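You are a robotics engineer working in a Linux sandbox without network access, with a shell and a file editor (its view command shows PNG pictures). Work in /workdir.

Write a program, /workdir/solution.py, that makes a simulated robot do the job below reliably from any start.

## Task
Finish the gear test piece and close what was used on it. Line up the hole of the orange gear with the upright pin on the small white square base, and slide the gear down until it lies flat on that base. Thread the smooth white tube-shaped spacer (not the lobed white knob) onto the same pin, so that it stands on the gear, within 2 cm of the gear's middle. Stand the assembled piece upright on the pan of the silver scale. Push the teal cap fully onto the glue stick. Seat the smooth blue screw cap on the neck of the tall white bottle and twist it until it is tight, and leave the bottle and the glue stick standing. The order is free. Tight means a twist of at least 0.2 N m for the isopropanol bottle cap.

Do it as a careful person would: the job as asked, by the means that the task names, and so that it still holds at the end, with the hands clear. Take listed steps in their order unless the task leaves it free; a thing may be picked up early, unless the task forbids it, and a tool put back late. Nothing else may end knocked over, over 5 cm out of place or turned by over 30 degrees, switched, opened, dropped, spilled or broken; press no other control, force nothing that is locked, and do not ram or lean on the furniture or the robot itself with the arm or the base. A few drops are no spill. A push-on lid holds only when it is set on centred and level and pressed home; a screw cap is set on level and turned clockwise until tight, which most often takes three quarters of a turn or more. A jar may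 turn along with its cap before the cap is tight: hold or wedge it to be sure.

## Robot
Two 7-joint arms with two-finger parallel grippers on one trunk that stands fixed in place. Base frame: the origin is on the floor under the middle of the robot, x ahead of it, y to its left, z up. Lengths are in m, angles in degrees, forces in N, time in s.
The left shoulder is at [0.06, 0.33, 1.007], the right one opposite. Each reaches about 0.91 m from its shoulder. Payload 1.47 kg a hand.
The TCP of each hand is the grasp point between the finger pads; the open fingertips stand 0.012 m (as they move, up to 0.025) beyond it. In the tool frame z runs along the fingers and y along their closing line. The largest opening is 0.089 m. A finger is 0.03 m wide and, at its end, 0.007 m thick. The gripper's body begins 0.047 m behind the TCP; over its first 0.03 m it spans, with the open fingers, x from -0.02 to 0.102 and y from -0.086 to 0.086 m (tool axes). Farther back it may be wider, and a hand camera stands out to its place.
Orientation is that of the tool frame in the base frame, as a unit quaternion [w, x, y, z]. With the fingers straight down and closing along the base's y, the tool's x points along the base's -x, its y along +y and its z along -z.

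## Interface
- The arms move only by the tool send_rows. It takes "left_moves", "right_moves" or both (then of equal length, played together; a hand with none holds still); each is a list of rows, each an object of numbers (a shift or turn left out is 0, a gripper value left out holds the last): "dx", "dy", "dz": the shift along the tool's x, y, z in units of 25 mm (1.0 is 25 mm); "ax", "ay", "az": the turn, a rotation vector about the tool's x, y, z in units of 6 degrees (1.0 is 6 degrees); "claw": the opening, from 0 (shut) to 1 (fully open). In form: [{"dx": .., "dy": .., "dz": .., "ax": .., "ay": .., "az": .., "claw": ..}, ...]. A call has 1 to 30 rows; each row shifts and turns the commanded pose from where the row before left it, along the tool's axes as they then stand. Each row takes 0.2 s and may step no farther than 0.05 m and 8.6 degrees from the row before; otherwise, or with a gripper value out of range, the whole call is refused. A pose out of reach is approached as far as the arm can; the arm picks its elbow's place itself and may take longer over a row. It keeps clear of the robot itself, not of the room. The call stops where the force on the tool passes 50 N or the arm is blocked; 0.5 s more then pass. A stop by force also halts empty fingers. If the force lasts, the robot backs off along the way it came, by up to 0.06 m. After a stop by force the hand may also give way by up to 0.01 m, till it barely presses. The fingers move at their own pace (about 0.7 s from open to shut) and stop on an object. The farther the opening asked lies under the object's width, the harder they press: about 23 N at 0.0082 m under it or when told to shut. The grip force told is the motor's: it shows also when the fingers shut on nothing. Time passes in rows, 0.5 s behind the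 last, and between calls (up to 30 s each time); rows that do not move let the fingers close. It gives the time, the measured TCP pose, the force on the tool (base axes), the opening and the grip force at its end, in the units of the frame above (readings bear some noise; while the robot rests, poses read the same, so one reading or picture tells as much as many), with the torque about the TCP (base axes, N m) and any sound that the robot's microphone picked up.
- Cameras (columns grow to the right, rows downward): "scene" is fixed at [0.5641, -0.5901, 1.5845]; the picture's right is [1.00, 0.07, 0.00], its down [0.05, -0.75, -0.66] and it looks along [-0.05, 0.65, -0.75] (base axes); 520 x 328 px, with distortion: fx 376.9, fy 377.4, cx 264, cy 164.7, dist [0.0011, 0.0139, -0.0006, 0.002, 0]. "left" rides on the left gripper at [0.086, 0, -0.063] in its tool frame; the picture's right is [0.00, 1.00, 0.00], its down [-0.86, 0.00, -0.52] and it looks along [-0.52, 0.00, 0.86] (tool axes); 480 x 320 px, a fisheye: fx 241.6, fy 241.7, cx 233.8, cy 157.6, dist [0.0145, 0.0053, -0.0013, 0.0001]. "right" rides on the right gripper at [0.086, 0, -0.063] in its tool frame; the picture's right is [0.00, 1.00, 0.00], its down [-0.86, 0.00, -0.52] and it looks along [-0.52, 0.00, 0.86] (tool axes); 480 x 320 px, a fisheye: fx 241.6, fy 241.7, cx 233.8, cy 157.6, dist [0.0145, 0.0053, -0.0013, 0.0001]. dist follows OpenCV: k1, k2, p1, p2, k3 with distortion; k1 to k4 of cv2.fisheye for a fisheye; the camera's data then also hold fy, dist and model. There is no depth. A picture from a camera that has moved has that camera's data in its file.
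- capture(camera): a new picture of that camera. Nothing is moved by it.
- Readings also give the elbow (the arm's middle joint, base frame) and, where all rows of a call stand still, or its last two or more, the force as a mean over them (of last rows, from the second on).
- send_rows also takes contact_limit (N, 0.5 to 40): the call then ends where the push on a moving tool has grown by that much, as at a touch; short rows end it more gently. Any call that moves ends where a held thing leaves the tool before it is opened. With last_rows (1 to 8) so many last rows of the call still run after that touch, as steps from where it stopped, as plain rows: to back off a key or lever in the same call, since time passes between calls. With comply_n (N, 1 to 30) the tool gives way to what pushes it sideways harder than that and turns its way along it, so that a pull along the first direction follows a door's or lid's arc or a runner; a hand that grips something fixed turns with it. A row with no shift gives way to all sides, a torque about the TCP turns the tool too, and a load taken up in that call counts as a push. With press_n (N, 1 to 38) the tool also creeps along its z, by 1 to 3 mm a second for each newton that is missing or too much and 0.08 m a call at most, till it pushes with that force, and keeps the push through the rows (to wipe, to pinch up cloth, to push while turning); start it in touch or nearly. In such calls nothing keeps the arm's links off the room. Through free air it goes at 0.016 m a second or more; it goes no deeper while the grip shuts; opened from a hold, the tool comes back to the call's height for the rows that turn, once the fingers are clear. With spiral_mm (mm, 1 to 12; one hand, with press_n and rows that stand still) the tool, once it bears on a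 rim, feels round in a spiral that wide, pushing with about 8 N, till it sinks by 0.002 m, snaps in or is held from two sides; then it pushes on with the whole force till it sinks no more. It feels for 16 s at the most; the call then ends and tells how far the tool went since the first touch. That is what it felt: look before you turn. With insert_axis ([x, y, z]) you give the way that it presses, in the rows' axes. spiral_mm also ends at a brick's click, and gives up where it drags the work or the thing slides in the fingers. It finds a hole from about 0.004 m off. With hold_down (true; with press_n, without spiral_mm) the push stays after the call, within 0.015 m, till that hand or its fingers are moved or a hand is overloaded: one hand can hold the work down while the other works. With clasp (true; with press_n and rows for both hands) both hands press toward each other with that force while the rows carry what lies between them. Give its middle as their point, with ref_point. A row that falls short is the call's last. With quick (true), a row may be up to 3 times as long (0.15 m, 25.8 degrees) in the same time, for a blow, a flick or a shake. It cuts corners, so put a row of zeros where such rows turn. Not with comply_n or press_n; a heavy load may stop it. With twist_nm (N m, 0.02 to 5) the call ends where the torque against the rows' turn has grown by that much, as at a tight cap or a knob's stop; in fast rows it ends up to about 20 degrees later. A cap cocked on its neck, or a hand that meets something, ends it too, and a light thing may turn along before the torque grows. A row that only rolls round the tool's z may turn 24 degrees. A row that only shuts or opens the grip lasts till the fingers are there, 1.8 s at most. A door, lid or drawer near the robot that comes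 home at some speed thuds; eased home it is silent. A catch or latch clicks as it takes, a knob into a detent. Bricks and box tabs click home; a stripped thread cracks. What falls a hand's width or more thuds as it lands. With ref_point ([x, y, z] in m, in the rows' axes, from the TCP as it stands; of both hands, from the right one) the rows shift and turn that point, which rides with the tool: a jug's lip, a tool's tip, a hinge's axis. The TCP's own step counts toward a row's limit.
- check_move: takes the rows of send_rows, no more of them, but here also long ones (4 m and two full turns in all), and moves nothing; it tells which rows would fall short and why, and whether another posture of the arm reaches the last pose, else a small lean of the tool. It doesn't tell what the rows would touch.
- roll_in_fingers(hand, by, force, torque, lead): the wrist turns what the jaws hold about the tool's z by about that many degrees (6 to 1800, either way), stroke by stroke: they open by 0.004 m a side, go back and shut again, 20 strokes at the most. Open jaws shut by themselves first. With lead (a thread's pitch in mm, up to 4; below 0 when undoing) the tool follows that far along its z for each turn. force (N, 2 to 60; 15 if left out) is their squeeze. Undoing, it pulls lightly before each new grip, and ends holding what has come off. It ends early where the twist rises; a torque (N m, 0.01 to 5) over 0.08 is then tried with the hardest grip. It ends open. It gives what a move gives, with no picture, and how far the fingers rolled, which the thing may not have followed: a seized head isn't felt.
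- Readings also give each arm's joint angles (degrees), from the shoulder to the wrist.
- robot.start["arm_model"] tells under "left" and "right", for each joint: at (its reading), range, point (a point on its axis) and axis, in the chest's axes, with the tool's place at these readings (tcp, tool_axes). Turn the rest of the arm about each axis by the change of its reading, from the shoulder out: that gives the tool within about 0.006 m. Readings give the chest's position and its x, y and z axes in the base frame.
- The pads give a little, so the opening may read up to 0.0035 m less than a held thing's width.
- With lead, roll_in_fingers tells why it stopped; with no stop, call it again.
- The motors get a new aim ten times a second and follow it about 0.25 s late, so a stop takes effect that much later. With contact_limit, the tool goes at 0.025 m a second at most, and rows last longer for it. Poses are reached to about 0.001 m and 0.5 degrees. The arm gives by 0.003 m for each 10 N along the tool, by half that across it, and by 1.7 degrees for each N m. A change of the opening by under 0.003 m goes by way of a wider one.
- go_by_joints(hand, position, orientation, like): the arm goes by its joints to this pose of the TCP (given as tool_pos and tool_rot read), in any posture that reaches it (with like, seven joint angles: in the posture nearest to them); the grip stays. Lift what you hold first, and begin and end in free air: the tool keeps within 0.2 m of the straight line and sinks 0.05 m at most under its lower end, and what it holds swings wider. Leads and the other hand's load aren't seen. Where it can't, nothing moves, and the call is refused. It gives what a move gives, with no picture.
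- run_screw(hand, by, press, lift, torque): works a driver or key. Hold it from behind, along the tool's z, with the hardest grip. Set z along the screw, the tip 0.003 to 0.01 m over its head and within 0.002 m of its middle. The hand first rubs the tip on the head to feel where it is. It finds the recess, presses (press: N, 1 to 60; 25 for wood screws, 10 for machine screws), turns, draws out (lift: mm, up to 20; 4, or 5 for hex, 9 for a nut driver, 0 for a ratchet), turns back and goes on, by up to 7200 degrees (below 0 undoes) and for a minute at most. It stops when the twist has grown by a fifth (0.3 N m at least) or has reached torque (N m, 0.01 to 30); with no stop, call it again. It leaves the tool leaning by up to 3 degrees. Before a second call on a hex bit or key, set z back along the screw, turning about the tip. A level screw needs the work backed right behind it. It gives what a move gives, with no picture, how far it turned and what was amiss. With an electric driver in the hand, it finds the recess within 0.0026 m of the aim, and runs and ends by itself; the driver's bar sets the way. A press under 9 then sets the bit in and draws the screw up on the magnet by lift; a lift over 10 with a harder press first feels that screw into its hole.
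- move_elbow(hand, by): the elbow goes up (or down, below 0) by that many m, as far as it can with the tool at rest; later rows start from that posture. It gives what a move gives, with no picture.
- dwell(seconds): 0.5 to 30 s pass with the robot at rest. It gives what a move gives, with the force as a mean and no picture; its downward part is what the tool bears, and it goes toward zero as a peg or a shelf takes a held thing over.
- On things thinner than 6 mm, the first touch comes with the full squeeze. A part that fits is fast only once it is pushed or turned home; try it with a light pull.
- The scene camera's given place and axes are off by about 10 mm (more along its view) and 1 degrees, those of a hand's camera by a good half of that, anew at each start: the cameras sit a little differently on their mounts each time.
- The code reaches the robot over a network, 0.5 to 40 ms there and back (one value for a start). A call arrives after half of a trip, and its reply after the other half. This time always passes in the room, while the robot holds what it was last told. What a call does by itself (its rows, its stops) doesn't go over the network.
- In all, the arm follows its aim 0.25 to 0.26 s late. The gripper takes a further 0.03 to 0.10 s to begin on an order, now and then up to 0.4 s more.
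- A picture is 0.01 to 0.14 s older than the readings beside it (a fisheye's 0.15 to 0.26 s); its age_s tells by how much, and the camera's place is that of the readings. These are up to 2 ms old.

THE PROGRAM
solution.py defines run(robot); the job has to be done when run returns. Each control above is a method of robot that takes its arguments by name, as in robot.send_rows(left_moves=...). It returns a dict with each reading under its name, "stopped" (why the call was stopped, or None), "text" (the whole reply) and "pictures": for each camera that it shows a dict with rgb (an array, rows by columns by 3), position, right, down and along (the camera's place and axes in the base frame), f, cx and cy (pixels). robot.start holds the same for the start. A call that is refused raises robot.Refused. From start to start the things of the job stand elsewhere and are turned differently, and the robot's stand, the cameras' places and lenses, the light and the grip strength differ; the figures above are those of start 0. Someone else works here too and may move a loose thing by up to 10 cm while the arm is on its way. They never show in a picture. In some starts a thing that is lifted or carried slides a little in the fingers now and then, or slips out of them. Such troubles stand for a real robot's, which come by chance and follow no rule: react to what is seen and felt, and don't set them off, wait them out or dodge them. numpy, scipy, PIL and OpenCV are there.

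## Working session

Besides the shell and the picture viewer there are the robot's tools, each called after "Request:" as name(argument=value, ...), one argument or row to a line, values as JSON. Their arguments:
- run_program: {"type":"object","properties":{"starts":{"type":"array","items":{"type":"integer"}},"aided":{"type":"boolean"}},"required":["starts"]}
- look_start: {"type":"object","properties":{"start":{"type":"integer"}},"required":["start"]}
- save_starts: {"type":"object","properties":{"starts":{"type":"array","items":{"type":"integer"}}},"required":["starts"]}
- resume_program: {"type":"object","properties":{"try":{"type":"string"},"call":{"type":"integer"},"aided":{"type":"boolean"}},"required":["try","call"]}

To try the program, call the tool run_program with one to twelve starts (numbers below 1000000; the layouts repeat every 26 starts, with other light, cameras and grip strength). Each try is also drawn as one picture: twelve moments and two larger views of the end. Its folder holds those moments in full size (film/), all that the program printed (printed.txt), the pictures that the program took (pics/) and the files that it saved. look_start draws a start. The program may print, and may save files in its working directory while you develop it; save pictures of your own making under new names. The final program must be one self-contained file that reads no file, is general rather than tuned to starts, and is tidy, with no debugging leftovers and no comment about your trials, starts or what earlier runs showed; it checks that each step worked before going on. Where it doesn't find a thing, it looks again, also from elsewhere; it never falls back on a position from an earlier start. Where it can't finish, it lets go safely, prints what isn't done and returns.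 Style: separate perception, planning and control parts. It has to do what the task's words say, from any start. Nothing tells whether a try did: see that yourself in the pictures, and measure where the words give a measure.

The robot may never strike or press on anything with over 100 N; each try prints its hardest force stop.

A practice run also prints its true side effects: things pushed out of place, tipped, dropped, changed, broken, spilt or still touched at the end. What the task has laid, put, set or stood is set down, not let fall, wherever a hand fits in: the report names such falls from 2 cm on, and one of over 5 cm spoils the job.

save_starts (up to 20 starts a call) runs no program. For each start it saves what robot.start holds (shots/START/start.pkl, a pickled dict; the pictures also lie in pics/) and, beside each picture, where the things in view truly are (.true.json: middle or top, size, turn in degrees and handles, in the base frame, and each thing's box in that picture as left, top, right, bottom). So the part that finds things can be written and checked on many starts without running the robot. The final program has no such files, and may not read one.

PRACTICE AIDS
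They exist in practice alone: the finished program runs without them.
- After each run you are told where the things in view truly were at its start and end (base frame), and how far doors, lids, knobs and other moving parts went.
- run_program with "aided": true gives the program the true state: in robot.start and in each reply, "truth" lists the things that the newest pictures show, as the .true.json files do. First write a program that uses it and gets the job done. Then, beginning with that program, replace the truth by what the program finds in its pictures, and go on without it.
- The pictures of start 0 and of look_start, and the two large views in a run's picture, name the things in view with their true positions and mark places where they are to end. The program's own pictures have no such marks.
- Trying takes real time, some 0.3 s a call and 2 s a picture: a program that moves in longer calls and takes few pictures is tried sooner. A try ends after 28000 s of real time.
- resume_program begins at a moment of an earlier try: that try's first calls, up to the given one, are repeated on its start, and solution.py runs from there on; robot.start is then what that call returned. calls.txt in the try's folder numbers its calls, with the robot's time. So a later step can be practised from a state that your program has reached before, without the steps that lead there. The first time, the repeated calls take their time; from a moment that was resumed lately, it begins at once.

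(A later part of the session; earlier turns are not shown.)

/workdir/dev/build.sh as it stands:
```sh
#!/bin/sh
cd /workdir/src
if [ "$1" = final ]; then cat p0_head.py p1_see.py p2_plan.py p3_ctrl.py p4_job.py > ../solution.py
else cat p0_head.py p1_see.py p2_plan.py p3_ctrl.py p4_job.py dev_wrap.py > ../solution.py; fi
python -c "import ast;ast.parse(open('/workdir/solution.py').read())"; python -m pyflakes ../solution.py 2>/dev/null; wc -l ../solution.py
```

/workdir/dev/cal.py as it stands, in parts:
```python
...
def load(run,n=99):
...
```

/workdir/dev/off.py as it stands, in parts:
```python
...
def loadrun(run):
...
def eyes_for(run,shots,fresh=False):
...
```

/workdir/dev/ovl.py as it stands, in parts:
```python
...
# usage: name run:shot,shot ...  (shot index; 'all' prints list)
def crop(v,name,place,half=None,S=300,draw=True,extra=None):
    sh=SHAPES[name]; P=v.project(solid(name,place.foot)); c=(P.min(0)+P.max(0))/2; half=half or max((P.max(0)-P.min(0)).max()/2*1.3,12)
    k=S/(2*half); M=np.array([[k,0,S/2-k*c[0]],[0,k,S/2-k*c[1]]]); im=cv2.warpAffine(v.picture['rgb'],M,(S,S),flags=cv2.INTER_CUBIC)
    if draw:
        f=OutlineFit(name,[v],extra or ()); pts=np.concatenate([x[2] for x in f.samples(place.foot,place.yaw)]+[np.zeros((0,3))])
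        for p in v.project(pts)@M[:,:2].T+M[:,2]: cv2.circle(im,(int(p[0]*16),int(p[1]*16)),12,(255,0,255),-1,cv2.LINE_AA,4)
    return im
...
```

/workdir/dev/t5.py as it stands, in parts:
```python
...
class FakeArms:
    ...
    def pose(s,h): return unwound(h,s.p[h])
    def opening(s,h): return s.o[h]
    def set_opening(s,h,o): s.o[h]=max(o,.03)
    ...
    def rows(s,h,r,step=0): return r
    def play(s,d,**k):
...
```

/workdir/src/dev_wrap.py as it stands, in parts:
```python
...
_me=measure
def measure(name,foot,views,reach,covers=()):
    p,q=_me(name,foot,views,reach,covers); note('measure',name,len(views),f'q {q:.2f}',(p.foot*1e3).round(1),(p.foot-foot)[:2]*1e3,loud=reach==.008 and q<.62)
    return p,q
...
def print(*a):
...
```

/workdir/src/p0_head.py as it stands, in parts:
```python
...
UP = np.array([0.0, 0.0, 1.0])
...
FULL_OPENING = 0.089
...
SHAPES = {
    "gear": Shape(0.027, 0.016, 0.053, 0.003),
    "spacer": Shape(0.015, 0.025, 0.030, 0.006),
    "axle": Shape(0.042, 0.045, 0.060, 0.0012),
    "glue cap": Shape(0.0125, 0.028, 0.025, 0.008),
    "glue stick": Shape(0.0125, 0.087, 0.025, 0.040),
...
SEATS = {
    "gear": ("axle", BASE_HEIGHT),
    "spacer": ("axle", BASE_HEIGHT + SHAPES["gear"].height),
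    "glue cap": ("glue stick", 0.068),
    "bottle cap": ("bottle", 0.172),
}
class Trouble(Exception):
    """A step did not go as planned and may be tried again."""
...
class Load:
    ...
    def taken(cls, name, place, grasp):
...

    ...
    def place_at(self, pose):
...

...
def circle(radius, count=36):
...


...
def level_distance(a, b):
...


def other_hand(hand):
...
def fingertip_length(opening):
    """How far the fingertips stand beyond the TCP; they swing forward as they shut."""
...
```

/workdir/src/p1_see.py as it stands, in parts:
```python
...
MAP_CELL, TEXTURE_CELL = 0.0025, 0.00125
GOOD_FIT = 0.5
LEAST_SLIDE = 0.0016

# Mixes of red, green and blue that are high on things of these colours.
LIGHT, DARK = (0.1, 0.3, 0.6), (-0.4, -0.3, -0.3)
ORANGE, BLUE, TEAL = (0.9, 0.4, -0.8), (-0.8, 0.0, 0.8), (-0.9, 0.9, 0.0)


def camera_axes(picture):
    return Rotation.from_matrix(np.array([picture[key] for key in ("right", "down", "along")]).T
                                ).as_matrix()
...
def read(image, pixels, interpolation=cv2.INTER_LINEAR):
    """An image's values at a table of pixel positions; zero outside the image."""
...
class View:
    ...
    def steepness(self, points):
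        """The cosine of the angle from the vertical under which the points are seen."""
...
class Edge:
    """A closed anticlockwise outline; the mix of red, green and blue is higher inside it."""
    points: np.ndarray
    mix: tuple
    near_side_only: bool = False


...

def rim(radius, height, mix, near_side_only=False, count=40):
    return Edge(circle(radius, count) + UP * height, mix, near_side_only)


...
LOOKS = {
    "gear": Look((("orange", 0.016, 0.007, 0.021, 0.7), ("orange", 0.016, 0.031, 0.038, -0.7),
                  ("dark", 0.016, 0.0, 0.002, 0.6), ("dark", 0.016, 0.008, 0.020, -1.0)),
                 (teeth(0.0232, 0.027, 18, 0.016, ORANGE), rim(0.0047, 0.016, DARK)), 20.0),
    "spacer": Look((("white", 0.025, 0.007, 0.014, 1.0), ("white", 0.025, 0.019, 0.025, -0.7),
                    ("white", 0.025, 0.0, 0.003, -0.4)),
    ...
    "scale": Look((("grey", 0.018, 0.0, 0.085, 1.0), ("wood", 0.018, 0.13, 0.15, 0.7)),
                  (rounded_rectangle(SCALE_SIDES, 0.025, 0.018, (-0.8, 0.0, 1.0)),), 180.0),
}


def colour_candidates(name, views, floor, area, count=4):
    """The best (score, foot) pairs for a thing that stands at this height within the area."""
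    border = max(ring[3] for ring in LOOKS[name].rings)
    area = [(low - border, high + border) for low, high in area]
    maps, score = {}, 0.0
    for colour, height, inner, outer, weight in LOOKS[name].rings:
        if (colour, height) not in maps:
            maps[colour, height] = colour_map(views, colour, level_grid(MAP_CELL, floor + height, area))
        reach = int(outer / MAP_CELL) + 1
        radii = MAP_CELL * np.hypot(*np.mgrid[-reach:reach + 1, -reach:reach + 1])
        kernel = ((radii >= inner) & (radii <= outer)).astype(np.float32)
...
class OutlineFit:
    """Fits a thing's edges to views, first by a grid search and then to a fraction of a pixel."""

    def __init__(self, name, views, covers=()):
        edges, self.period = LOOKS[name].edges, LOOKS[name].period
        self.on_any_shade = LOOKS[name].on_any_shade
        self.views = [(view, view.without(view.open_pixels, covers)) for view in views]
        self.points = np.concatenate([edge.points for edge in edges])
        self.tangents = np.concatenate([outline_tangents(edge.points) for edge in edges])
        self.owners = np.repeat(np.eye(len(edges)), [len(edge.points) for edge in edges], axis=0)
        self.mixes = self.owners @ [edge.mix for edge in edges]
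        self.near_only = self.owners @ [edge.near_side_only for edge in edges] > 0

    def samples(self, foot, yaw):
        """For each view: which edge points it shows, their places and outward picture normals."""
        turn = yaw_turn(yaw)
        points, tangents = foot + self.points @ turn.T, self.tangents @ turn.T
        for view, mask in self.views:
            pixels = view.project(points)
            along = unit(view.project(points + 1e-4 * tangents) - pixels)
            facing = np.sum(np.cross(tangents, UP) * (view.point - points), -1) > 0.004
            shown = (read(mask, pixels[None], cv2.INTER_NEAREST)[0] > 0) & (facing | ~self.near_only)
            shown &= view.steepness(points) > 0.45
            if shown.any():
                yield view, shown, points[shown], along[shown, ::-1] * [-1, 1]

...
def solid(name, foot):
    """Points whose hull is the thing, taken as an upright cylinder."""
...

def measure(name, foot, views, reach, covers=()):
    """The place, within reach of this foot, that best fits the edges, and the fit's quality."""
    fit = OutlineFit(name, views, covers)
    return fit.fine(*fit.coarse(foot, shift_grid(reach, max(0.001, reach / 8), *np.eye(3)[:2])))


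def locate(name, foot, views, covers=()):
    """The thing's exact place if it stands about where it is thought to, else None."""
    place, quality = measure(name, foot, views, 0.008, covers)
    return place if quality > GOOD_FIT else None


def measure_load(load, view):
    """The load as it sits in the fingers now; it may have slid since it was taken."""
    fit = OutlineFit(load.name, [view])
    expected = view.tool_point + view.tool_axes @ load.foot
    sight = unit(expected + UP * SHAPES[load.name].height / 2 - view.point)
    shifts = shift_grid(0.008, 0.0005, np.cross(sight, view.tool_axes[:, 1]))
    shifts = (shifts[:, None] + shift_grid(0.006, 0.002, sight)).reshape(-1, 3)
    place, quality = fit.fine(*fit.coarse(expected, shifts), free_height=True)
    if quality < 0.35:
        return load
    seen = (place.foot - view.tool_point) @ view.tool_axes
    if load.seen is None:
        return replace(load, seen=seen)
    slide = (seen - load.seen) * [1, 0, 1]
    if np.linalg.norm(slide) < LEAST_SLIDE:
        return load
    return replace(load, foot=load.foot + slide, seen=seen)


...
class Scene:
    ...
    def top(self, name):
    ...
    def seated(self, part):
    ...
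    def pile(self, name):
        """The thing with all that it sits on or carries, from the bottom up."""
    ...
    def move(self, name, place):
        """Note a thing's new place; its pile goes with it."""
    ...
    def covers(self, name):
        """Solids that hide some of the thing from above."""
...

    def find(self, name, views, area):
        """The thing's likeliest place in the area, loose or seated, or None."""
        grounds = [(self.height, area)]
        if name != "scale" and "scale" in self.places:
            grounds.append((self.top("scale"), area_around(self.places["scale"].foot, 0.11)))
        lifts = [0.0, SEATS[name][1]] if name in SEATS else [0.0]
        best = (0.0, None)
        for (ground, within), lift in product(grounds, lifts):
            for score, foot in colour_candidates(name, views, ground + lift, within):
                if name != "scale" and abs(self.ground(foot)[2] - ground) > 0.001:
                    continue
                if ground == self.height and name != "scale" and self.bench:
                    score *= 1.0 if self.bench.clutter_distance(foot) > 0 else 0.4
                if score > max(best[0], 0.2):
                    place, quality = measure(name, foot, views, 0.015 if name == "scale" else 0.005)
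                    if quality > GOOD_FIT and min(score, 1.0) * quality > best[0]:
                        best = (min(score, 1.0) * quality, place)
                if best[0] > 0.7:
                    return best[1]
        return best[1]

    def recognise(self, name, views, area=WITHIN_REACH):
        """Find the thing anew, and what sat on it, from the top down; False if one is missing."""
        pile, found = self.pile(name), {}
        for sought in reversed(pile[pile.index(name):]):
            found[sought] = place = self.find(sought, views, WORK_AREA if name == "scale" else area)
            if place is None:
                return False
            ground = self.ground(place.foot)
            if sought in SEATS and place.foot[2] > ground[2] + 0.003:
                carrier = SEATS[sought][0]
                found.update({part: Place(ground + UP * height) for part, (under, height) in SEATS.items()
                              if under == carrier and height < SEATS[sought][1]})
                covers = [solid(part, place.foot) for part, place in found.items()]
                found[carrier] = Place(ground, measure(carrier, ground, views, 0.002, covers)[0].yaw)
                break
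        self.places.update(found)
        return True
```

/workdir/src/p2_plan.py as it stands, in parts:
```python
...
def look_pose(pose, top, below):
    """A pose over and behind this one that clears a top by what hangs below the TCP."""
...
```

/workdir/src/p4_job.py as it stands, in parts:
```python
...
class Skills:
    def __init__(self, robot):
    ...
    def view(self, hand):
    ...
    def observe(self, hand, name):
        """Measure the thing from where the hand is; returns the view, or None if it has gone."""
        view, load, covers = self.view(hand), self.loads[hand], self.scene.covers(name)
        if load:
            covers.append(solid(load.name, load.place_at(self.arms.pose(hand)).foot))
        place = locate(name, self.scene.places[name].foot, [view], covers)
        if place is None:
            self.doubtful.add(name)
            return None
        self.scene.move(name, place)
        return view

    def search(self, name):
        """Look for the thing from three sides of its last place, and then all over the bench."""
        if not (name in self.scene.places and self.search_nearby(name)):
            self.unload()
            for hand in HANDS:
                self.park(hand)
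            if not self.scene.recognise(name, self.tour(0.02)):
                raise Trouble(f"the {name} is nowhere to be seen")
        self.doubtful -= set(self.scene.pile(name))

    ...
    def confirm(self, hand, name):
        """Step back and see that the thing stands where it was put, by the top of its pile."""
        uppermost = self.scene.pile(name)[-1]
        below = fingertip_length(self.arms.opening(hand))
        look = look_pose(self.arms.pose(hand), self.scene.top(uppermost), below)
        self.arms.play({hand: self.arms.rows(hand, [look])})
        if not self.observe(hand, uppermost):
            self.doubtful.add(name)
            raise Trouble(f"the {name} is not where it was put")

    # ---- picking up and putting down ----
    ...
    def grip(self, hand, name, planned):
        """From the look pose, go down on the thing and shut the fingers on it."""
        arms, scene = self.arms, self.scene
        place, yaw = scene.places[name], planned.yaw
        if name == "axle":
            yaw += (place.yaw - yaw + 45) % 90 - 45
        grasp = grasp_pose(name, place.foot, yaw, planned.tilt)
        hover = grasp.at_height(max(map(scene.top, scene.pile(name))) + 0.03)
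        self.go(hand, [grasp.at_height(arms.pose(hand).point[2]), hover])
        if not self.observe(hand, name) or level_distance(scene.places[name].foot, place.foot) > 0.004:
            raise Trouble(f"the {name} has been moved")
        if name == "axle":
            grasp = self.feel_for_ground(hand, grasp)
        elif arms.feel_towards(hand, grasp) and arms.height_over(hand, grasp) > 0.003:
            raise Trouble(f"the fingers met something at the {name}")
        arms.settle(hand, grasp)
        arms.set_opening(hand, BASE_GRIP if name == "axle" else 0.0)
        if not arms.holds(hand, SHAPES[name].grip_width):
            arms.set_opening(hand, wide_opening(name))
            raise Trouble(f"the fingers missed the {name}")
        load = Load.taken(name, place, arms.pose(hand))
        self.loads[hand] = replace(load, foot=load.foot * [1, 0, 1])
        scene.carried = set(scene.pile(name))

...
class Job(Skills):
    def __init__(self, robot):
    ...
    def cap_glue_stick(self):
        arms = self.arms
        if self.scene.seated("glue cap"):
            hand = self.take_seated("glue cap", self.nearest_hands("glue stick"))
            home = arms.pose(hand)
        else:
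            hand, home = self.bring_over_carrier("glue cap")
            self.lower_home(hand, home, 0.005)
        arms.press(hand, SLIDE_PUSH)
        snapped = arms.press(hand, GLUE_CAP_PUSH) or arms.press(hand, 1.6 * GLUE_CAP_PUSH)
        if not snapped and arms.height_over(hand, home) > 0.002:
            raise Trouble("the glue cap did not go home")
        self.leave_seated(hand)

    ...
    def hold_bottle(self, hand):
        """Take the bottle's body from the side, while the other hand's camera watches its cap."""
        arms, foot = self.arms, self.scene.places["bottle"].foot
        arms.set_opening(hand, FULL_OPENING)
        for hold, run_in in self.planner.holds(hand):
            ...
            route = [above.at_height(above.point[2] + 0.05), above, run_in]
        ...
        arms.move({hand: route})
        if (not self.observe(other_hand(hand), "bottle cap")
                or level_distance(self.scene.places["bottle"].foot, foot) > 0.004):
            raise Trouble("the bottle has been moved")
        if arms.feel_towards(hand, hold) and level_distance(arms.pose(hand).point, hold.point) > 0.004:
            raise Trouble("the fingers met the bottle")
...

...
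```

View /workdir/view/o.png

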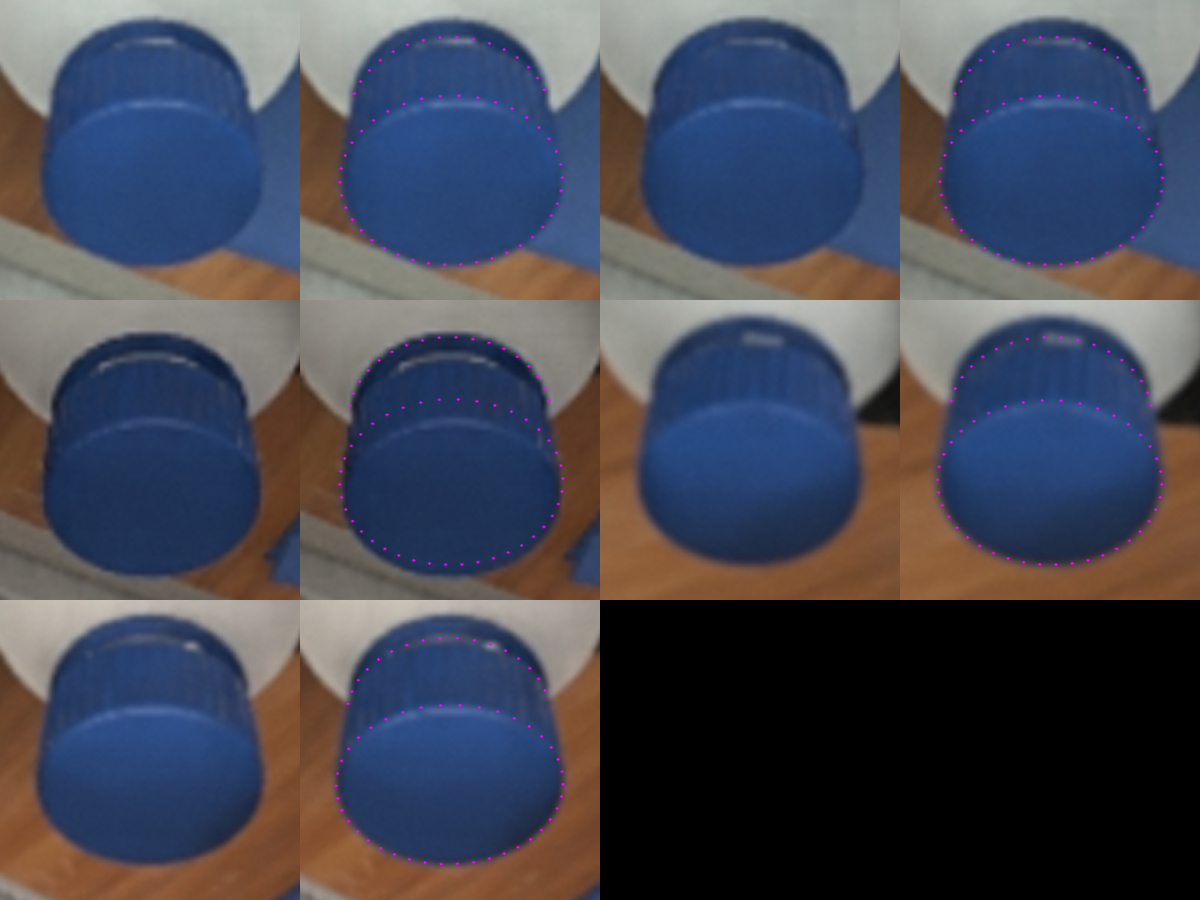

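```bash
cd /workdir/src && python - <<'E'
def sub(f,a,b,n=1):
    s=open(f).read(); assert s.count(a)>=1,(f,a); open(f,'w').write(s.replace(a,b)) 
f='p1_see.py'
sub(f,'''(-0.8, 0.0, 1.0)),), 180.0),
}
''','''(-0.8, 0.0, 1.0)),), 180.0),
}

# The pin fills the seated gear's hole, and the seated cap runs into the blue ring on the neck.
SEATED_EDGES = {
    "gear": LOOKS["gear"].edges[:1],
    "bottle cap": (Edge(rim(0.0166, 0.016, BLUE).points, BLUE, FAR), rim(0.017, -0.007, BLUE, NEAR)),
}


def look_of(name, seated=False):
    look = LOOKS[name]
    return replace(look, edges=SEATED_EDGES.get(name, look.edges)) if seated else look
''')
sub(f,'Edge(rim(0.0166, 0.016, BLUE).points, BLUE, FAR)','rim(0.0166, 0.016, BLUE, FAR)')
sub(f,'''    """A closed anticlockwise outline; the mix of red, green and blue is higher inside it."""
    points: np.ndarray
    mix: tuple
    near_side_only: bool = False
''','''    """A closed anticlockwise outline; the mix of red, green and blue is higher inside it."""
    points: np.ndarray
    mix: tuple
    side: int = ALL_ROUND
''')
sub(f,'''def rim(radius, height, mix, near_side_only=False, count=40):
    return Edge(circle(radius, count) + UP * height, mix, near_side_only)''','''def rim(radius, height, mix, side=ALL_ROUND, count=40):
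    return Edge(circle(radius, count) + UP * height, mix, side)''')
for c in('TEAL','LIGHT','DARK','BLUE'):
    s=open(f).read().replace(f'{c}, True',f'{c}, NEAR'); open(f,'w').write(s)
sub(f,'''(-0.9, 0.9, 0.0)
''','''(-0.9, 0.9, 0.0)

# The side of an outline, as seen from the camera, on which it shows.
NEAR, ALL_ROUND, FAR = 1, 0, -1
''')
sub(f,'''    def __init__(self, name, views, covers=()):
        edges, self.period = LOOKS[name].edges, LOOKS[name].period
        self.on_any_shade = LOOKS[name].on_any_shade
''','''    def __init__(self, look, views, covers=()):
        edges, self.period, self.on_any_shade = look.edges, look.period, look.on_any_shade
''')
sub(f,'''        self.near_only = self.owners @ [edge.near_side_only for edge in edges] > 0
''','''        self.sides = self.owners @ [edge.side for edge in edges]
''')
sub(f,'''            shown = (read(mask, pixels[None], cv2.INTER_NEAREST)[0] > 0) & (facing | ~self.near_only)
            shown &= view.steepness(points) > 0.45
''','''            shown = (read(mask, pixels[None], cv2.INTER_NEAREST)[0] > 0) & (view.steepness(points) > 0.45)
            shown &= self.sides != np.where(facing, FAR, NEAR)
''')
sub(f,'''def measure(name, foot, views, reach, covers=()):''','''def measure(look, foot, views, reach, covers=()):''')
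sub(f,'fit = OutlineFit(name, views, covers)','fit = OutlineFit(look, views, covers)')
sub(f,'''def locate(name, foot, views, covers=()):
    """The thing's exact place if it stands about where it is thought to, else None."""
    place, quality = measure(name, foot, views, 0.008, covers)
    return place if quality > GOOD_FIT else None


''','')
sub(f,'OutlineFit(load.name, [view])','OutlineFit(look_of(load.name), [view])')
sub(f,'''    slide = (seen - load.seen) * [1, 0, 1]
    if np.linalg.norm(slide) < LEAST_SLIDE:
        return load
''','''    slide, sight = (seen - load.seen) * [1, 0, 1], sight @ view.tool_axes
    if np.hypot(slide @ sight / DEPTH_DOUBT, np.cross(slide, sight)[1] / CROSS_DOUBT) < 1:
        return load
''')
sub(f,'LEAST_SLIDE = 0.0016\n','DEPTH_DOUBT, CROSS_DOUBT = 0.0027, 0.0007\n')
sub(f,'''    """The load as it sits in the fingers now; it may have slid since it was taken."""''','''    """The load as it sits in the fingers now; a slide along the line of sight shows least well."""''')
sub(f,'''                    place, quality = measure(name, foot, views, 0.015 if name == "scale" else 0.005)
''','''                    place, quality = measure(look_of(name, lift > 0), foot, views,
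                                             0.015 if name == "scale" else 0.005)
''')
sub(f,'measure(carrier, ground, views','measure(look_of(carrier), ground, views')
sub(f,'''    def find(self, name, views, area):''','''    def locate(self, name, view, load_solids=()):
        """Refine the thing's place from one view; False if it isn't about where it was."""
        place, quality = measure(look_of(name, self.seated(name)), self.places[name].foot, [view],
                                 0.008, [*self.covers(name), *load_solids])
        if quality > GOOD_FIT:
            self.move(name, place)
        return quality > GOOD_FIT

    def find(self, name, views, area):''')
sub('p4_job.py','''        view, load, covers = self.view(hand), self.loads[hand], self.scene.covers(name)
        if load:
            covers.append(solid(load.name, load.place_at(self.arms.pose(hand)).foot))
        place = locate(name, self.scene.places[name].foot, [view], covers)
        if place is None:
            self.doubtful.add(name)
            return None
        self.scene.move(name, place)
        return view
''','''        view, load = self.view(hand), self.loads[hand]
        solids = [solid(load.name, load.place_at(self.arms.pose(hand)).foot)] if load else []
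        if self.scene.locate(name, view, solids):
            return view
        self.doubtful.add(name)
        return None
''')
sub('dev_wrap.py','''def measure(name,foot,views,reach,covers=()):
    p,q=_me(name,foot,views,reach,covers);''','''def measure(look,foot,views,reach,covers=()):
    name=[k for k in LOOKS if LOOKS[k].rings is look.rings][0]
    p,q=_me(look,foot,views,reach,covers);''')
sub('../dev/ovl.py',"draw=True,extra=None)","draw=True,extra=None,seated=False)")
sub('../dev/ovl.py',"OutlineFit(name,[v]","OutlineFit(look_of(name,seated),[v]")
E
cat > /workdir/dev/t7.py <<'E'
from ovl import *
# seated parts: quality and error with the seated look, on all logged views near them
runs=[os.path.basename(r) for r in sorted(glob.glob('/workdir/runs/'+sys.argv[1]))]
for name in sys.argv[2:]:
  for run in runs:
    shots=loadrun(run); e,V=eyes_for(run,shots); out=[]
    for i,s in enumerate(shots):
        T=s[5]
        if i<16 or name not in T or not s[4][-3]=='observe': continue
        v=e.view(*s[1:4]); foot=T[name].foot.copy(); car=T[SEATS[name][0]].foot
        if np.linalg.norm(car+UP*SEATS[name][1]-foot)>.005 or level_distance(foot,v.tool_point)>.06 or v.opening<SHAPES[name].grip_width+.008: continue
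        if name=='gear' and level_distance(T['spacer'].foot,foot)<.01: continue
        foot[2]=e.height+SEATS[name][1]+(car[2]>.77)*.018
        p,q=measure(look_of(name,True),foot+[.002,-.002,0],[v],.008); out.append(f"{s[0]}:q{q:.2f}{((p.foot-foot)[:2]*1e3).round(1)}")
    print(name,run[9:],*out)
E
cd /workdir/dev && OMP_NUM_THREADS=1 python t7.py '01[67]_*' 'bottle cap' gear; grep -n "cap_bottle" ../runs/017_start122/notes.txt | grep -v "capture\|settle" | tail -28 | cut -c1-220 | head -16
```

```text
bottle cap 16 238:q0.93[-1.3 -0.5] 243:q1.00[ 0.3 -0.3] 248:q1.00[ 0.3 -0.2] 253:q0.95[ 0.7 -0.6] 256:q1.00[ 0.8 -0.2] 275:q0.72[ 0.3 -1.4]
bottle cap 21 370:q0.94[-0.   0.6] 375:q1.00[ 1.8 -0.6] 381:q1.00[ 1.7 -0.6] 386:q1.00[ 1.2 -0.7] 389:q0.91[ 1.8 -1.2] 413:q0.99[1.1 0.4] 416:q0.45[ 2.  -1.1] 432:q0.99[ 1.  -0.5]
bottle cap 114 192:q1.00[-0.7  1.1] 197:q1.00[0.7 0.4] 202:q1.00[0.6 0.3] 207:q1.00[-0.1  0.3] 210:q1.00[0.1 0.1] 224:q1.00[-0.1  1.5] 227:q0.85[-0.1  1.5] 243:q1.00[-0.1  1.7]
bottle cap 115 240:q0.95[-0.8  0. ] 245:q0.97[-0.1  0.1] 250:q0.97[-0.1  0.1] 255:q1.00[-0.1  0.3] 258:q1.00[ 0.2 -0.1] 278:q0.71[-0.3 -0.3]
bottle cap 116 187:q1.00[-0.3  0.6] 192:q1.00[0.9 0.9] 197:q1.00[0.9 0.9] 202:q1.00[0.3 1. ] 205:q1.00[0.7 0.6] 221:q0.94[0.  1.5] 224:q0.53[0.6 0.5] 240:q1.00[0.3 0.6]
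bottle cap 117 201:q0.98[-1.1  0.8] 206:q1.00[ 0.1 -0.5] 211:q1.00[ 0.1 -0.6] 216:q1.00[-0.1 -0.7] 219:q0.86[ 0.2 -1.2] 233:q1.00[-0.1 -0.5] 238:q1.00[-0.  -0.5] 243:q1.00[ 0.4 -0.8] 246:q0.84[ 0.7 -1.1] 260:q1.00[ 0.4 -0.8] 265:q1.00[ 0.5 -0.9] 270:q1.00[ 0.4 -0.8] 273:q0.84[ 0.9 -1.3] 287:q1.00[ 0.  -0.5] 292:q1.00[ 0.1 -0.4] 297:q1.00[ 0.8 -0.9] 300:q0.86[ 1.1 -1.2] 317:q0.84[-0.4 -0.6]
bottle cap 118 186:q0.92[-0.8 -0.6] 191:q1.00[ 0.5 -0.3] 196:q1.00[ 0.4 -0.4] 201:q1.00[ 1.5 -0.2] 204:q0.97[ 1.6 -0.5] 220:q0.74[ 0.3 -0.6]
bottle cap 119 190:q0.93[-0.8  0.1] 195:q0.96[ 0.8 -0. ] 200:q1.00[ 0.8 -0.1] 205:q1.00[1.3 0.4] 208:q0.95[1.7 0.6] 225:q0.74[ 0.6 -0.5]
bottle cap 121 177:q1.00[-0.5  0.9] 182:q1.00[0.7 0.4] 187:q1.00[0.8 0.4] 192:q1.00[1.1 0.5] 195:q1.00[ 1.7 -0.3] 213:q0.90[-0.3  0.5]
bottle cap 122 186:q0.92[-0.1  0.1] 191:q1.00[1.7 0.3] 196:q1.00[1.7 0.3] 201:q0.97[2.  0.2] 204:q1.00[2.3 0.3] 219:q0.97[0.6 0.6] 222:q0.70[1.2 0.5] 238:q0.97[0.9 0.3]
gear 16 79:q0.75[-1.9 -1.2]
gear 21 66:q0.89[ 0.2 -1.6]
gear 114 61:q0.91[-0.7  0.2]
gear 115 76:q0.89[-0.2  0.3]
gear 116 65:q0.69[0.1 0.5]
gear 117 65:q0.72[-1.6  1.2]
gear 118 66:q0.60[-1.9 -1.7]
gear 119 60:q0.68[ 1.1 -1.6]
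gear 121 59:q0.75[0.7 0.5]
gear 122 66:q0.86[-0.2 -1.4]
197:197 send_rows run/attempt/cap_bottle/hold_bottle/feel_towards {'contact_limit': 4.0} | l t265.6 [0.4484, -0.0709, 0.8665] F[0.0, -0.1, 0.2] Tz0.0 w0.0888 j7 37.1  
198:198 send_rows run/attempt/cap_bottle/hold_bottle/set_opening  | l t267.2 [0.4485, -0.0707, 0.8664] F[-0.2, 0.0, -0.5] Tz0.0 w0.0696 j7 37.1  
199:199 send_rows run/attempt/cap_bottle/approach/travel/go/move  | r t268.8 [0.4845, -0.0997, 1.005] F[0.1, 0.0, 0.7] Tz0.01 w0.0527 j7 -120.8  
202:202 send_rows run/attempt/cap_bottle/grip/go/move  | r t271.1 [0.4497, -0.0783, 0.9787] F[1.1, -0.1, -0.2] Tz0.02 w0.0527 j7 -118.0  
205:205 send_rows run/attempt/cap_bottle/grip/feel_towards {'contact_limit': 4.0} | r t274.3 [0.4507, -0.0806, 0.959] F[-0.5, -0.6, 0.6] Tz0.0 w0.0527 j7 -117.8  
209:209 send_rows run/attempt/cap_bottle/grip/set_opening  | r t278.7 [0.4503, -0.0793, 0.9598] F[-0.6, -1.6, 0.5] Tz-0.01 w0.0338 j7 -117.4  
210:210 send_rows run/attempt/cap_bottle/turn_cap {'press_n': 5.0, 'twist_nm': 0.36} | r t285.4 [0.449, -0.078, 0.9576] F[-0.3, 0.6, -0.1] Tz-0.05 w0.0332 j7 72.9  stopped in row 28 (right hand): the torque grew by the a
211:211 dwell run/attempt/cap_bottle/twist {'seconds': 0.5}[[-0.06, 0.01, 0.05], [-0.06, 0.0, -0.06]]
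212:212 dwell run/attempt/cap_bottle/twist {'seconds': 0.5}[[-0.05, 0.02, 0.05], [0.0, -0.02, -0.07]]
213:213 dwell run/attempt/cap_bottle/twist {'seconds': 0.5}[[-0.07, 0.0, 0.05], [-0.04, 0.0, -0.05]]
214:214 dwell run/attempt/cap_bottle/twist {'seconds': 0.5}[[-0.06, 0.0, 0.04], [-0.03, -0.02, -0.05]]
215:215 send_rows run/attempt/cap_bottle/release/set_opening  | r t290.4 [0.4492, -0.0779, 0.9576] F[0.4, -0.7, -0.4] Tz0.0 w0.0517 j7 72.9  
216:216 send_rows run/attempt/cap_bottle/release/rise  | r t291.5 [0.4476, -0.0776, 0.9841] F[-0.8, 0.1, 0.1] Tz-0.01 w0.0517 j7 72.4  
217:217 send_rows run/attempt/cap_bottle/approach/travel/go/move  | r t297.8 [0.4871, -0.0996, 1.0045] F[0.3, 0.1, 0.0] Tz0.02 w0.0517 j7 -121.7  
220:220 send_rows run/attempt/cap_bottle/grip/go/move  | r t300.2 [0.4521, -0.078, 0.9776] F[-0.1, 0.8, 0.0] Tz0.0 w0.0517 j7 -117.8  
223:223 send_rows run/attempt/cap_bottle/grip/feel_towards {'contact_limit': 4.0} | r t303.4 [0.4512, -0.0804, 0.9593] F[-0.4, 0.1, 0.2] Tz-0.01 w0.0517 j7 -118.2  
```

```bash
cd /workdir && sed -n '/^11[0-9] /,/^135 /p' runs/017_start115/notes.txt | grep -v capture | cut -c1-250; python - <<'E'
import pickle
s,l=pickle.load(open('/workdir/runs/017_start115/log.pkl','rb'))
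for c in (122,123): print(l[c-1][2]['text'][:900]); print([ {k:round(v,2) for k,v in r.items()} for r in l[c-1][1]['right_moves']][:12])
E
grep -l "left the tool" runs/*/calls.txt runs/*/printed.txt runs/*/notes.txt 2>/dev/null; head -5 runs/017_start115/calls.txt
```

```text
110 send_rows run/attempt/finish_piece/fetch/pick/set_opening  | r t151.2 [0.3731, 0.1424, 0.8645] F[-0.8, -0.9, -0.7] Tz0.01 w0.0774 j7 4.3  
111 send_rows run/attempt/finish_piece/fetch/pick/approach/travel/go/move  | r t153.7 [0.357, 0.1564, 0.8588] F[-0.7, -0.8, 1.0] Tz0.0 w0.0774 j7 44.0  
   # measure axle 1 q 0.97 [392.6 177.6 760.1] [-0.72  1.89]
114 send_rows run/attempt/finish_piece/fetch/pick/grip/go/move  | r t156.2 [0.392, 0.1759, 0.8361] F[0.2, -0.4, -0.2] Tz0.01 w0.0774 j7 43.7  
   # measure axle 1 q 1.00 [392.4 177.4 760.1] [-0.13 -0.21]
117 send_rows run/attempt/finish_piece/fetch/pick/grip/feel_for_ground/go/move  | r t158.5 [0.3925, 0.1764, 0.7985] F[0.2, -0.7, 0.6] Tz0.01 w0.0774 j7 45.6  
118 send_rows run/attempt/finish_piece/fetch/pick/grip/feel_for_ground/feel_towards {'contact_limit': 4.0} | r t160.9 [0.3937, 0.1796, 0.7792] F[-0.4, 0.1, 0.9] Tz-0.03 w0.0779 j7 45.9  stopped in row 9 (right hand): the force on the tool changed by 
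119 send_rows run/attempt/finish_piece/fetch/pick/grip/settle/move  | r t161.8 [0.3926, 0.1762, 0.7833] F[0.6, -0.7, 0.3] Tz0.0 w0.078 j7 46.3  
120 send_rows run/attempt/finish_piece/fetch/pick/grip/settle/move  | r t162.7 [0.3933, 0.1776, 0.7836] F[-1.0, 0.7, 0.6] Tz0.0 w0.078 j7 46.3  
121 send_rows run/attempt/finish_piece/fetch/pick/grip/settle/move  | r t163.7 [0.3926, 0.177, 0.7841] F[0.1, -0.9, 0.0] Tz-0.01 w0.078 j7 45.9  
122 send_rows run/attempt/finish_piece/fetch/pick/grip/set_opening  | r t164.8 [0.3926, 0.1771, 0.7842] F[1.0, 0.4, -0.5] Tz-0.02 w0.0601 j7 45.9  
123 send_rows run/attempt/finish_piece/approach/travel/go/move  | r t167.3 [0.4753, 0.1697, 0.8363] F[0.9, -0.8, -0.9] Tz0.0 w0.0552 j7 36.6  stopped in row 10 (right hand): the held thing left the tool; the commanded pose is now the measured one
   ! Trouble: the move was stopped: stopped in row 10 (right hand): the held thing left the tool; the commanded pose is now the measured one
124 send_rows run/attempt/recover/note_lost_loads/release/set_opening  | r t168.2 [0.4736, 0.1715, 0.8374] F[-0.3, 0.5, -1.0] Tz-0.01 w0.0778 j7 36.5  
125 send_rows run/attempt/recover/note_lost_loads/release/rise  | r t169.1 [0.4728, 0.1718, 0.8422] F[0.7, -0.2, 1.3] Tz0.02 w0.0778 j7 36.5  
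126 send_rows run/attempt/search/search_nearby/park/travel/go/move  | r t174.9 [0.3135, -0.5514, 1.1075] F[0.5, 0.7, 0.5] Tz-0.03 w0.0778 j7 -24.0  
127 send_rows run/attempt/search/search_nearby/travel/go/move  | l t178.8 [0.5188, 0.1508, 0.9369] F[-1.0, 0.3, 0.1] Tz-0.03 w0.0706 j7 2.5  
130 send_rows run/attempt/search/search_nearby/travel/go/move  | l t183.4 [0.4695, 0.1213, 0.9426] F[-0.3, 0.3, -0.5] Tz0.0 w0.0706 j7 -74.2  
   # measure spacer 2 q 0.56 [416.  191.7 760.1] [ 0.73 -0.89]
   # measure spacer 2 q 0.59 [397.4 182.  760.1] [-0.37 -0.57]
   # measure spacer 2 q 0.37 [538.6 -10.8 760.1] [3.32 4.15]
   # measure spacer 2 q 0.99 [419.1 175.6 783.1] [ 1.32 -1.99]
   # measure axle 2 q 0.94 [418.5 174.6 760.1] [-0.59 -1.01]
133 send_rows run/attempt/finish_piece/fetch/pick/park/travel/go/move  | l t188.6 [0.3107, 0.5477, 1.1075] F[-0.2, 1.4, -0.4] Tz0.0 w0.0706 j7 -37.9  
134 send_rows run/attempt/finish_piece/fetch/pick/set_opening  | r t189.3 [0.3141, -0.5515, 1.108] F[-0.5, -0.4, 0.7] Tz-0.01 w0.0778 j7 -23.6  
135 send_rows run/attempt/finish_piece/fetch/pick/approach/travel/go/move  | r t195.1 [0.3813, 0.1545, 0.8546] F[0.0, 0.1, 0.2] Tz0.03 w0.0778 j7 46.9  
clock: 164.8
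left_tool_pos: [0.3099, 0.5493, 1.1077]
left_tool_rot: [0.002, 1.0, -0.001, 0.002]
left_force: [0.5, -0.2, -0.1]
left_mean force: [0.19, 0.09, 0.0]
left_wrist_torque: [0.03, -0.01, 0.02]
left_width: 0.0706
left_finger_force: 0.1
left_joint angles: [-19.5, -29.0, -15.9, 119.8, -7.4, 88.2, -33.3]
left_elbow: [-0.0368, 0.3112, 1.2875]
right_tool_pos: [0.3926, 0.1771, 0.7842]
right_tool_rot: [-0.03, 0.962, 0.249, 0.103]
right_force: [1.0, 0.4, -0.5]
right_mean force: [0.1, -0.13, 0.25]
right_wrist_torque: [-0.01, 0.03, -0.02]
right_width: 0.0601
right_finger_force: 15.3
right_joint angles: [46.5, 34.2, 12.2, 105.6, -23.4, 31.8, 45.9]
right_elbow: [0.194, -0.1727, 1.2194]
right joints allow a turn about the tool's z of: [180.0, -240.0]
chest position: [0.0001, -0.0, 1.0071]
chest axes: [[1.0, 0.0, 0.0], [0.0, 1.0, 0.0], [0.0, 0.0, 1.0]]
[{'claw': 0.62}]
clock: 167.3
left_tool_pos: [0.3101, 0.5492, 1.1076]
left_tool_rot: [0.002, 1.0, -0.001, 0.002]
left_force: [-0.2, 0.3, -1.2]
left_wrist_torque: [-0.01, -0.02, 0.02]
left_width: 0.0706
left_finger_force: 0.1
left_joint angles: [-19.5, -29.0, -15.9, 119.8, -7.4, 88.2, -33.3]
left_elbow: [-0.0368, 0.3112, 1.2875]
right_tool_pos: [0.4753, 0.1697, 0.8363]
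right_tool_rot: [-0.022, 0.966, 0.234, 0.104]
right_force: [0.9, -0.8, -0.9]
right_wrist_torque: [0.09, 0.06, 0.0]
right_width: 0.0552
right_finger_force: 0.0
right_joint angles: [41.2, 36.0, 12.7, 92.7, -19.0, 42.3, 36.6]
right_elbow: [0.2126, -0.1807, 1.2146]
right joints allow a turn about the tool's z of: [180.0, -230.0]
chest position: [0.0002, -0.0001, 1.0071]
chest axes: [[1.0, 0.0, -0.0001], [0.0, 1.0, 0.0002], [0.0001, -0.0002, 1.0]]
stopped in row 10 (right hand): the held thing left the tool; the commanded pose is now the measure
[{'dx': 0.15, 'dy': -0.01, 'dz': -0.69, 'ax': -0.07, 'ay': -0.0, 'az': -0.01}, {'dx': 0.15, 'dy': 0.0, 'dz': -0.69, 'ax': 0.0, 'ay': 0.0, 'az': 0.0}, {'dx': 0.15, 'dy': 0.0, 'dz': -0.69, 'ax': 0.0, 'ay': 0.0, 'az': 0.0}, {'dx': 0.56, 'dy': 0.36, 'dz': 0.12, 'ax': -0.01, 'ay': 0.0, 'az': 0.05}, {'dx': 0.57, 'dy': 0.36, 'dz': 0.12, 'ax': -0.01, 'ay': -0.0, 'az': 0.05}, {'dx': 0.57, 'dy': 0.36, 'dz': 0.12, 'ax': -0.01, 'ay': 0.0, 'az': 0.05}, {'dx': 0.57, 'dy': 0.35, 'dz': 0.12, 'ax': -0.01, 'ay': 0.0, 'az': 0.05}, {'dx': 0.57, 'dy': 0.35, 'dz': 0.12, 'ax': -0.01, 'ay': 0.0, 'az': 0.05}, {'dx': 0.57, 'dy': 0.35, 'dz': 0.12, 'ax': -0.01, 'ay': -0.0, 'az': 0.05}, {'dx': 0.58, 'dy': 0.34, 'dz': 0.12, 'ax': -0.01, 'ay': -0.0, 'az': 0.05}, {'dx': 0.58, 'dy': 0.34, 'dz': 0.13, 'ax': -0.01, 'ay': 0.0, 'az': 0.05}, {'dx': 0.58, 'dy': 0.34, 'dz': 0.13, 'ax': -0.01, 'ay': -0.0, 'az': 0.05}]
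runs/013_start21/printed.txt
runs/013_start7/printed.txt
runs/016_start21/printed.txt
runs/017_start115/printed.txt
runs/013_start21/notes.txt
runs/013_start7/notes.txt
runs/016_start21/notes.txt
runs/017_start115/notes.txt
1 2.0 s send_rows
2 3.0 s dwell
3 3.0 s capture
4 4.1 s dwell
5 4.1 s capture
```

```bash
cd /workdir && grep -B1 -A1 "left the tool" runs/013_start21/notes.txt runs/013_start7/notes.txt | cut -c1-330; grep -il "slip\|lost" runs/*/printed.txt; grep -ih "slip\|lost" runs/*/printed.txt | cut -c1-200 | head -20; ls runs | wc -l
```

```text
runs/013_start21/notes.txt-140 capture run/weigh_piece/fetch/pick/view/picture {'camera': 'right'}
runs/013_start21/notes.txt:141 send_rows run/weigh_piece/travel/move  | r t166.8 [0.5549, 0.0353, 0.836] F[0.6, -0.9, -0.3] Tz0.01 w0.0002 j7 -82.5  stopped in row 8 (right hand): the held thing left the tool; the commanded pose is now the measured one
runs/013_start21/notes.txt-142 send_rows run/recover/rise  | l t167.9 [0.3085, 0.5516, 1.1363] F[-0.3, 0.5, -0.2] Tz-0.01 w0.078 j7 5.8  
--
runs/013_start7/notes.txt-83 capture run/thread_on_pin/fetch/pick/view/picture {'camera': 'left'}
runs/013_start7/notes.txt:84 send_rows run/thread_on_pin/line_up/approach/travel/move  | l t88.1 [0.4844, 0.2008, 0.873] F[-0.2, 0.4, -0.2] Tz-0.01 w0.0002 j7 -4.5  stopped in row 10 (left hand): the held thing left the tool; the commanded pose is now the measured one
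runs/013_start7/notes.txt-86 capture run/recover/view/picture {'camera': 'left'}
38
```

```bash
cd /workdir/src && python - <<'E'
def sub(f,a,b,n=1):
    s=open(f).read(); assert s.count(a)>=1,(f,a); open(f,'w').write(s.replace(a,b)) 
f='p1_see.py'
sub(f,'''    def locate(self, name, view, load_solids=()):
        """Refine the thing's place from one view; False if it isn't about where it was."""
        place, quality = measure(look_of(name, self.seated(name)), self.places[name].foot, [view],
                                 0.008, [*self.covers(name), *load_solids])
        if quality > GOOD_FIT:
            self.move(name, place)
        return quality > GOOD_FIT
''','''    def locate(self, name, view, covers=()):
        """The thing's place in a view, close to where it is thought to be, and the fit's quality."""
        return measure(look_of(name, self.seated(name)), self.places[name].foot, [view], 0.008,
                       [*self.covers(name), *covers])
''')
sub(f,'GOOD_FIT = 0.5\n','GOOD_FIT, FAIR_FIT = 0.5, 0.33\n')
sub(f,'if quality < 0.35:','if quality < FAIR_FIT:')
f='p4_job.py'
sub(f,'''        solids = [solid(load.name, load.place_at(self.arms.pose(hand)).foot)] if load else []
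        if self.scene.locate(name, view, solids):
            return view
        self.doubtful.add(name)
        return None
''','''        covers = [solid(load.name, load.place_at(self.arms.pose(hand)).foot)] if load else []
        place, quality = self.scene.locate(name, view, covers)
        if quality < GOOD_FIT:
            return None
        self.scene.move(name, place)
        return view

    def expect(self, hand, name, tolerance=0.004):
        """See that the thing stands where it is thought to."""
        place, quality = self.scene.locate(name, self.view(hand))
        if quality < FAIR_FIT or level_distance(place.foot, self.scene.places[name].foot) > tolerance:
            self.doubtful.add(name)
            raise Trouble(f"the {name} is not where it should be")
''')
sub(f,'''        """Look for the thing from three sides of its last place, and then all over the bench."""
''','''        """Look for the thing from three sides of its last place, and then all over the bench."""
        self.doubtful.add(name)
''')
sub(f,'''        """Step back and see that the thing stands where it was put, by the top of its pile."""
        uppermost = self.scene.pile(name)[-1]
        below = fingertip_length(self.arms.opening(hand))
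        look = look_pose(self.arms.pose(hand), self.scene.top(uppermost), below)
        self.arms.play({hand: self.arms.rows(hand, [look])})
        if not self.observe(hand, uppermost):
            self.doubtful.add(name)
            raise Trouble(f"the {name} is not where it was put")
''','''        """Step back and see that the thing stands where it was put, by the top of its pile."""
        uppermost = self.scene.pile(name)[-1]
        below = fingertip_length(self.arms.opening(hand))
        look = look_pose(self.arms.pose(hand), self.scene.top(uppermost), below)
        self.arms.play({hand: self.arms.rows(hand, [look])})
        self.expect(hand, uppermost, 0.008)
''')
sub(f,'''        if not self.observe(hand, name) or level_distance(scene.places[name].foot, place.foot) > 0.004:
            raise Trouble(f"the {name} has been moved")
''','''        self.expect(hand, name)
''')
sub(f,'''        if (not self.observe(other_hand(hand), "bottle cap")
                or level_distance(self.scene.places["bottle"].foot, foot) > 0.004):
            raise Trouble("the bottle has been moved")
''','''        self.expect(other_hand(hand), "bottle cap")
''')
sub(f,'''        arms, foot = self.arms, self.scene.places["bottle"].foot
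        arms.set_opening(hand, FULL_OPENING)''','''        arms = self.arms
        arms.set_opening(hand, FULL_OPENING)''')
E
cd .. && dev/build.sh
```

```text
1629 ../solution.py
```

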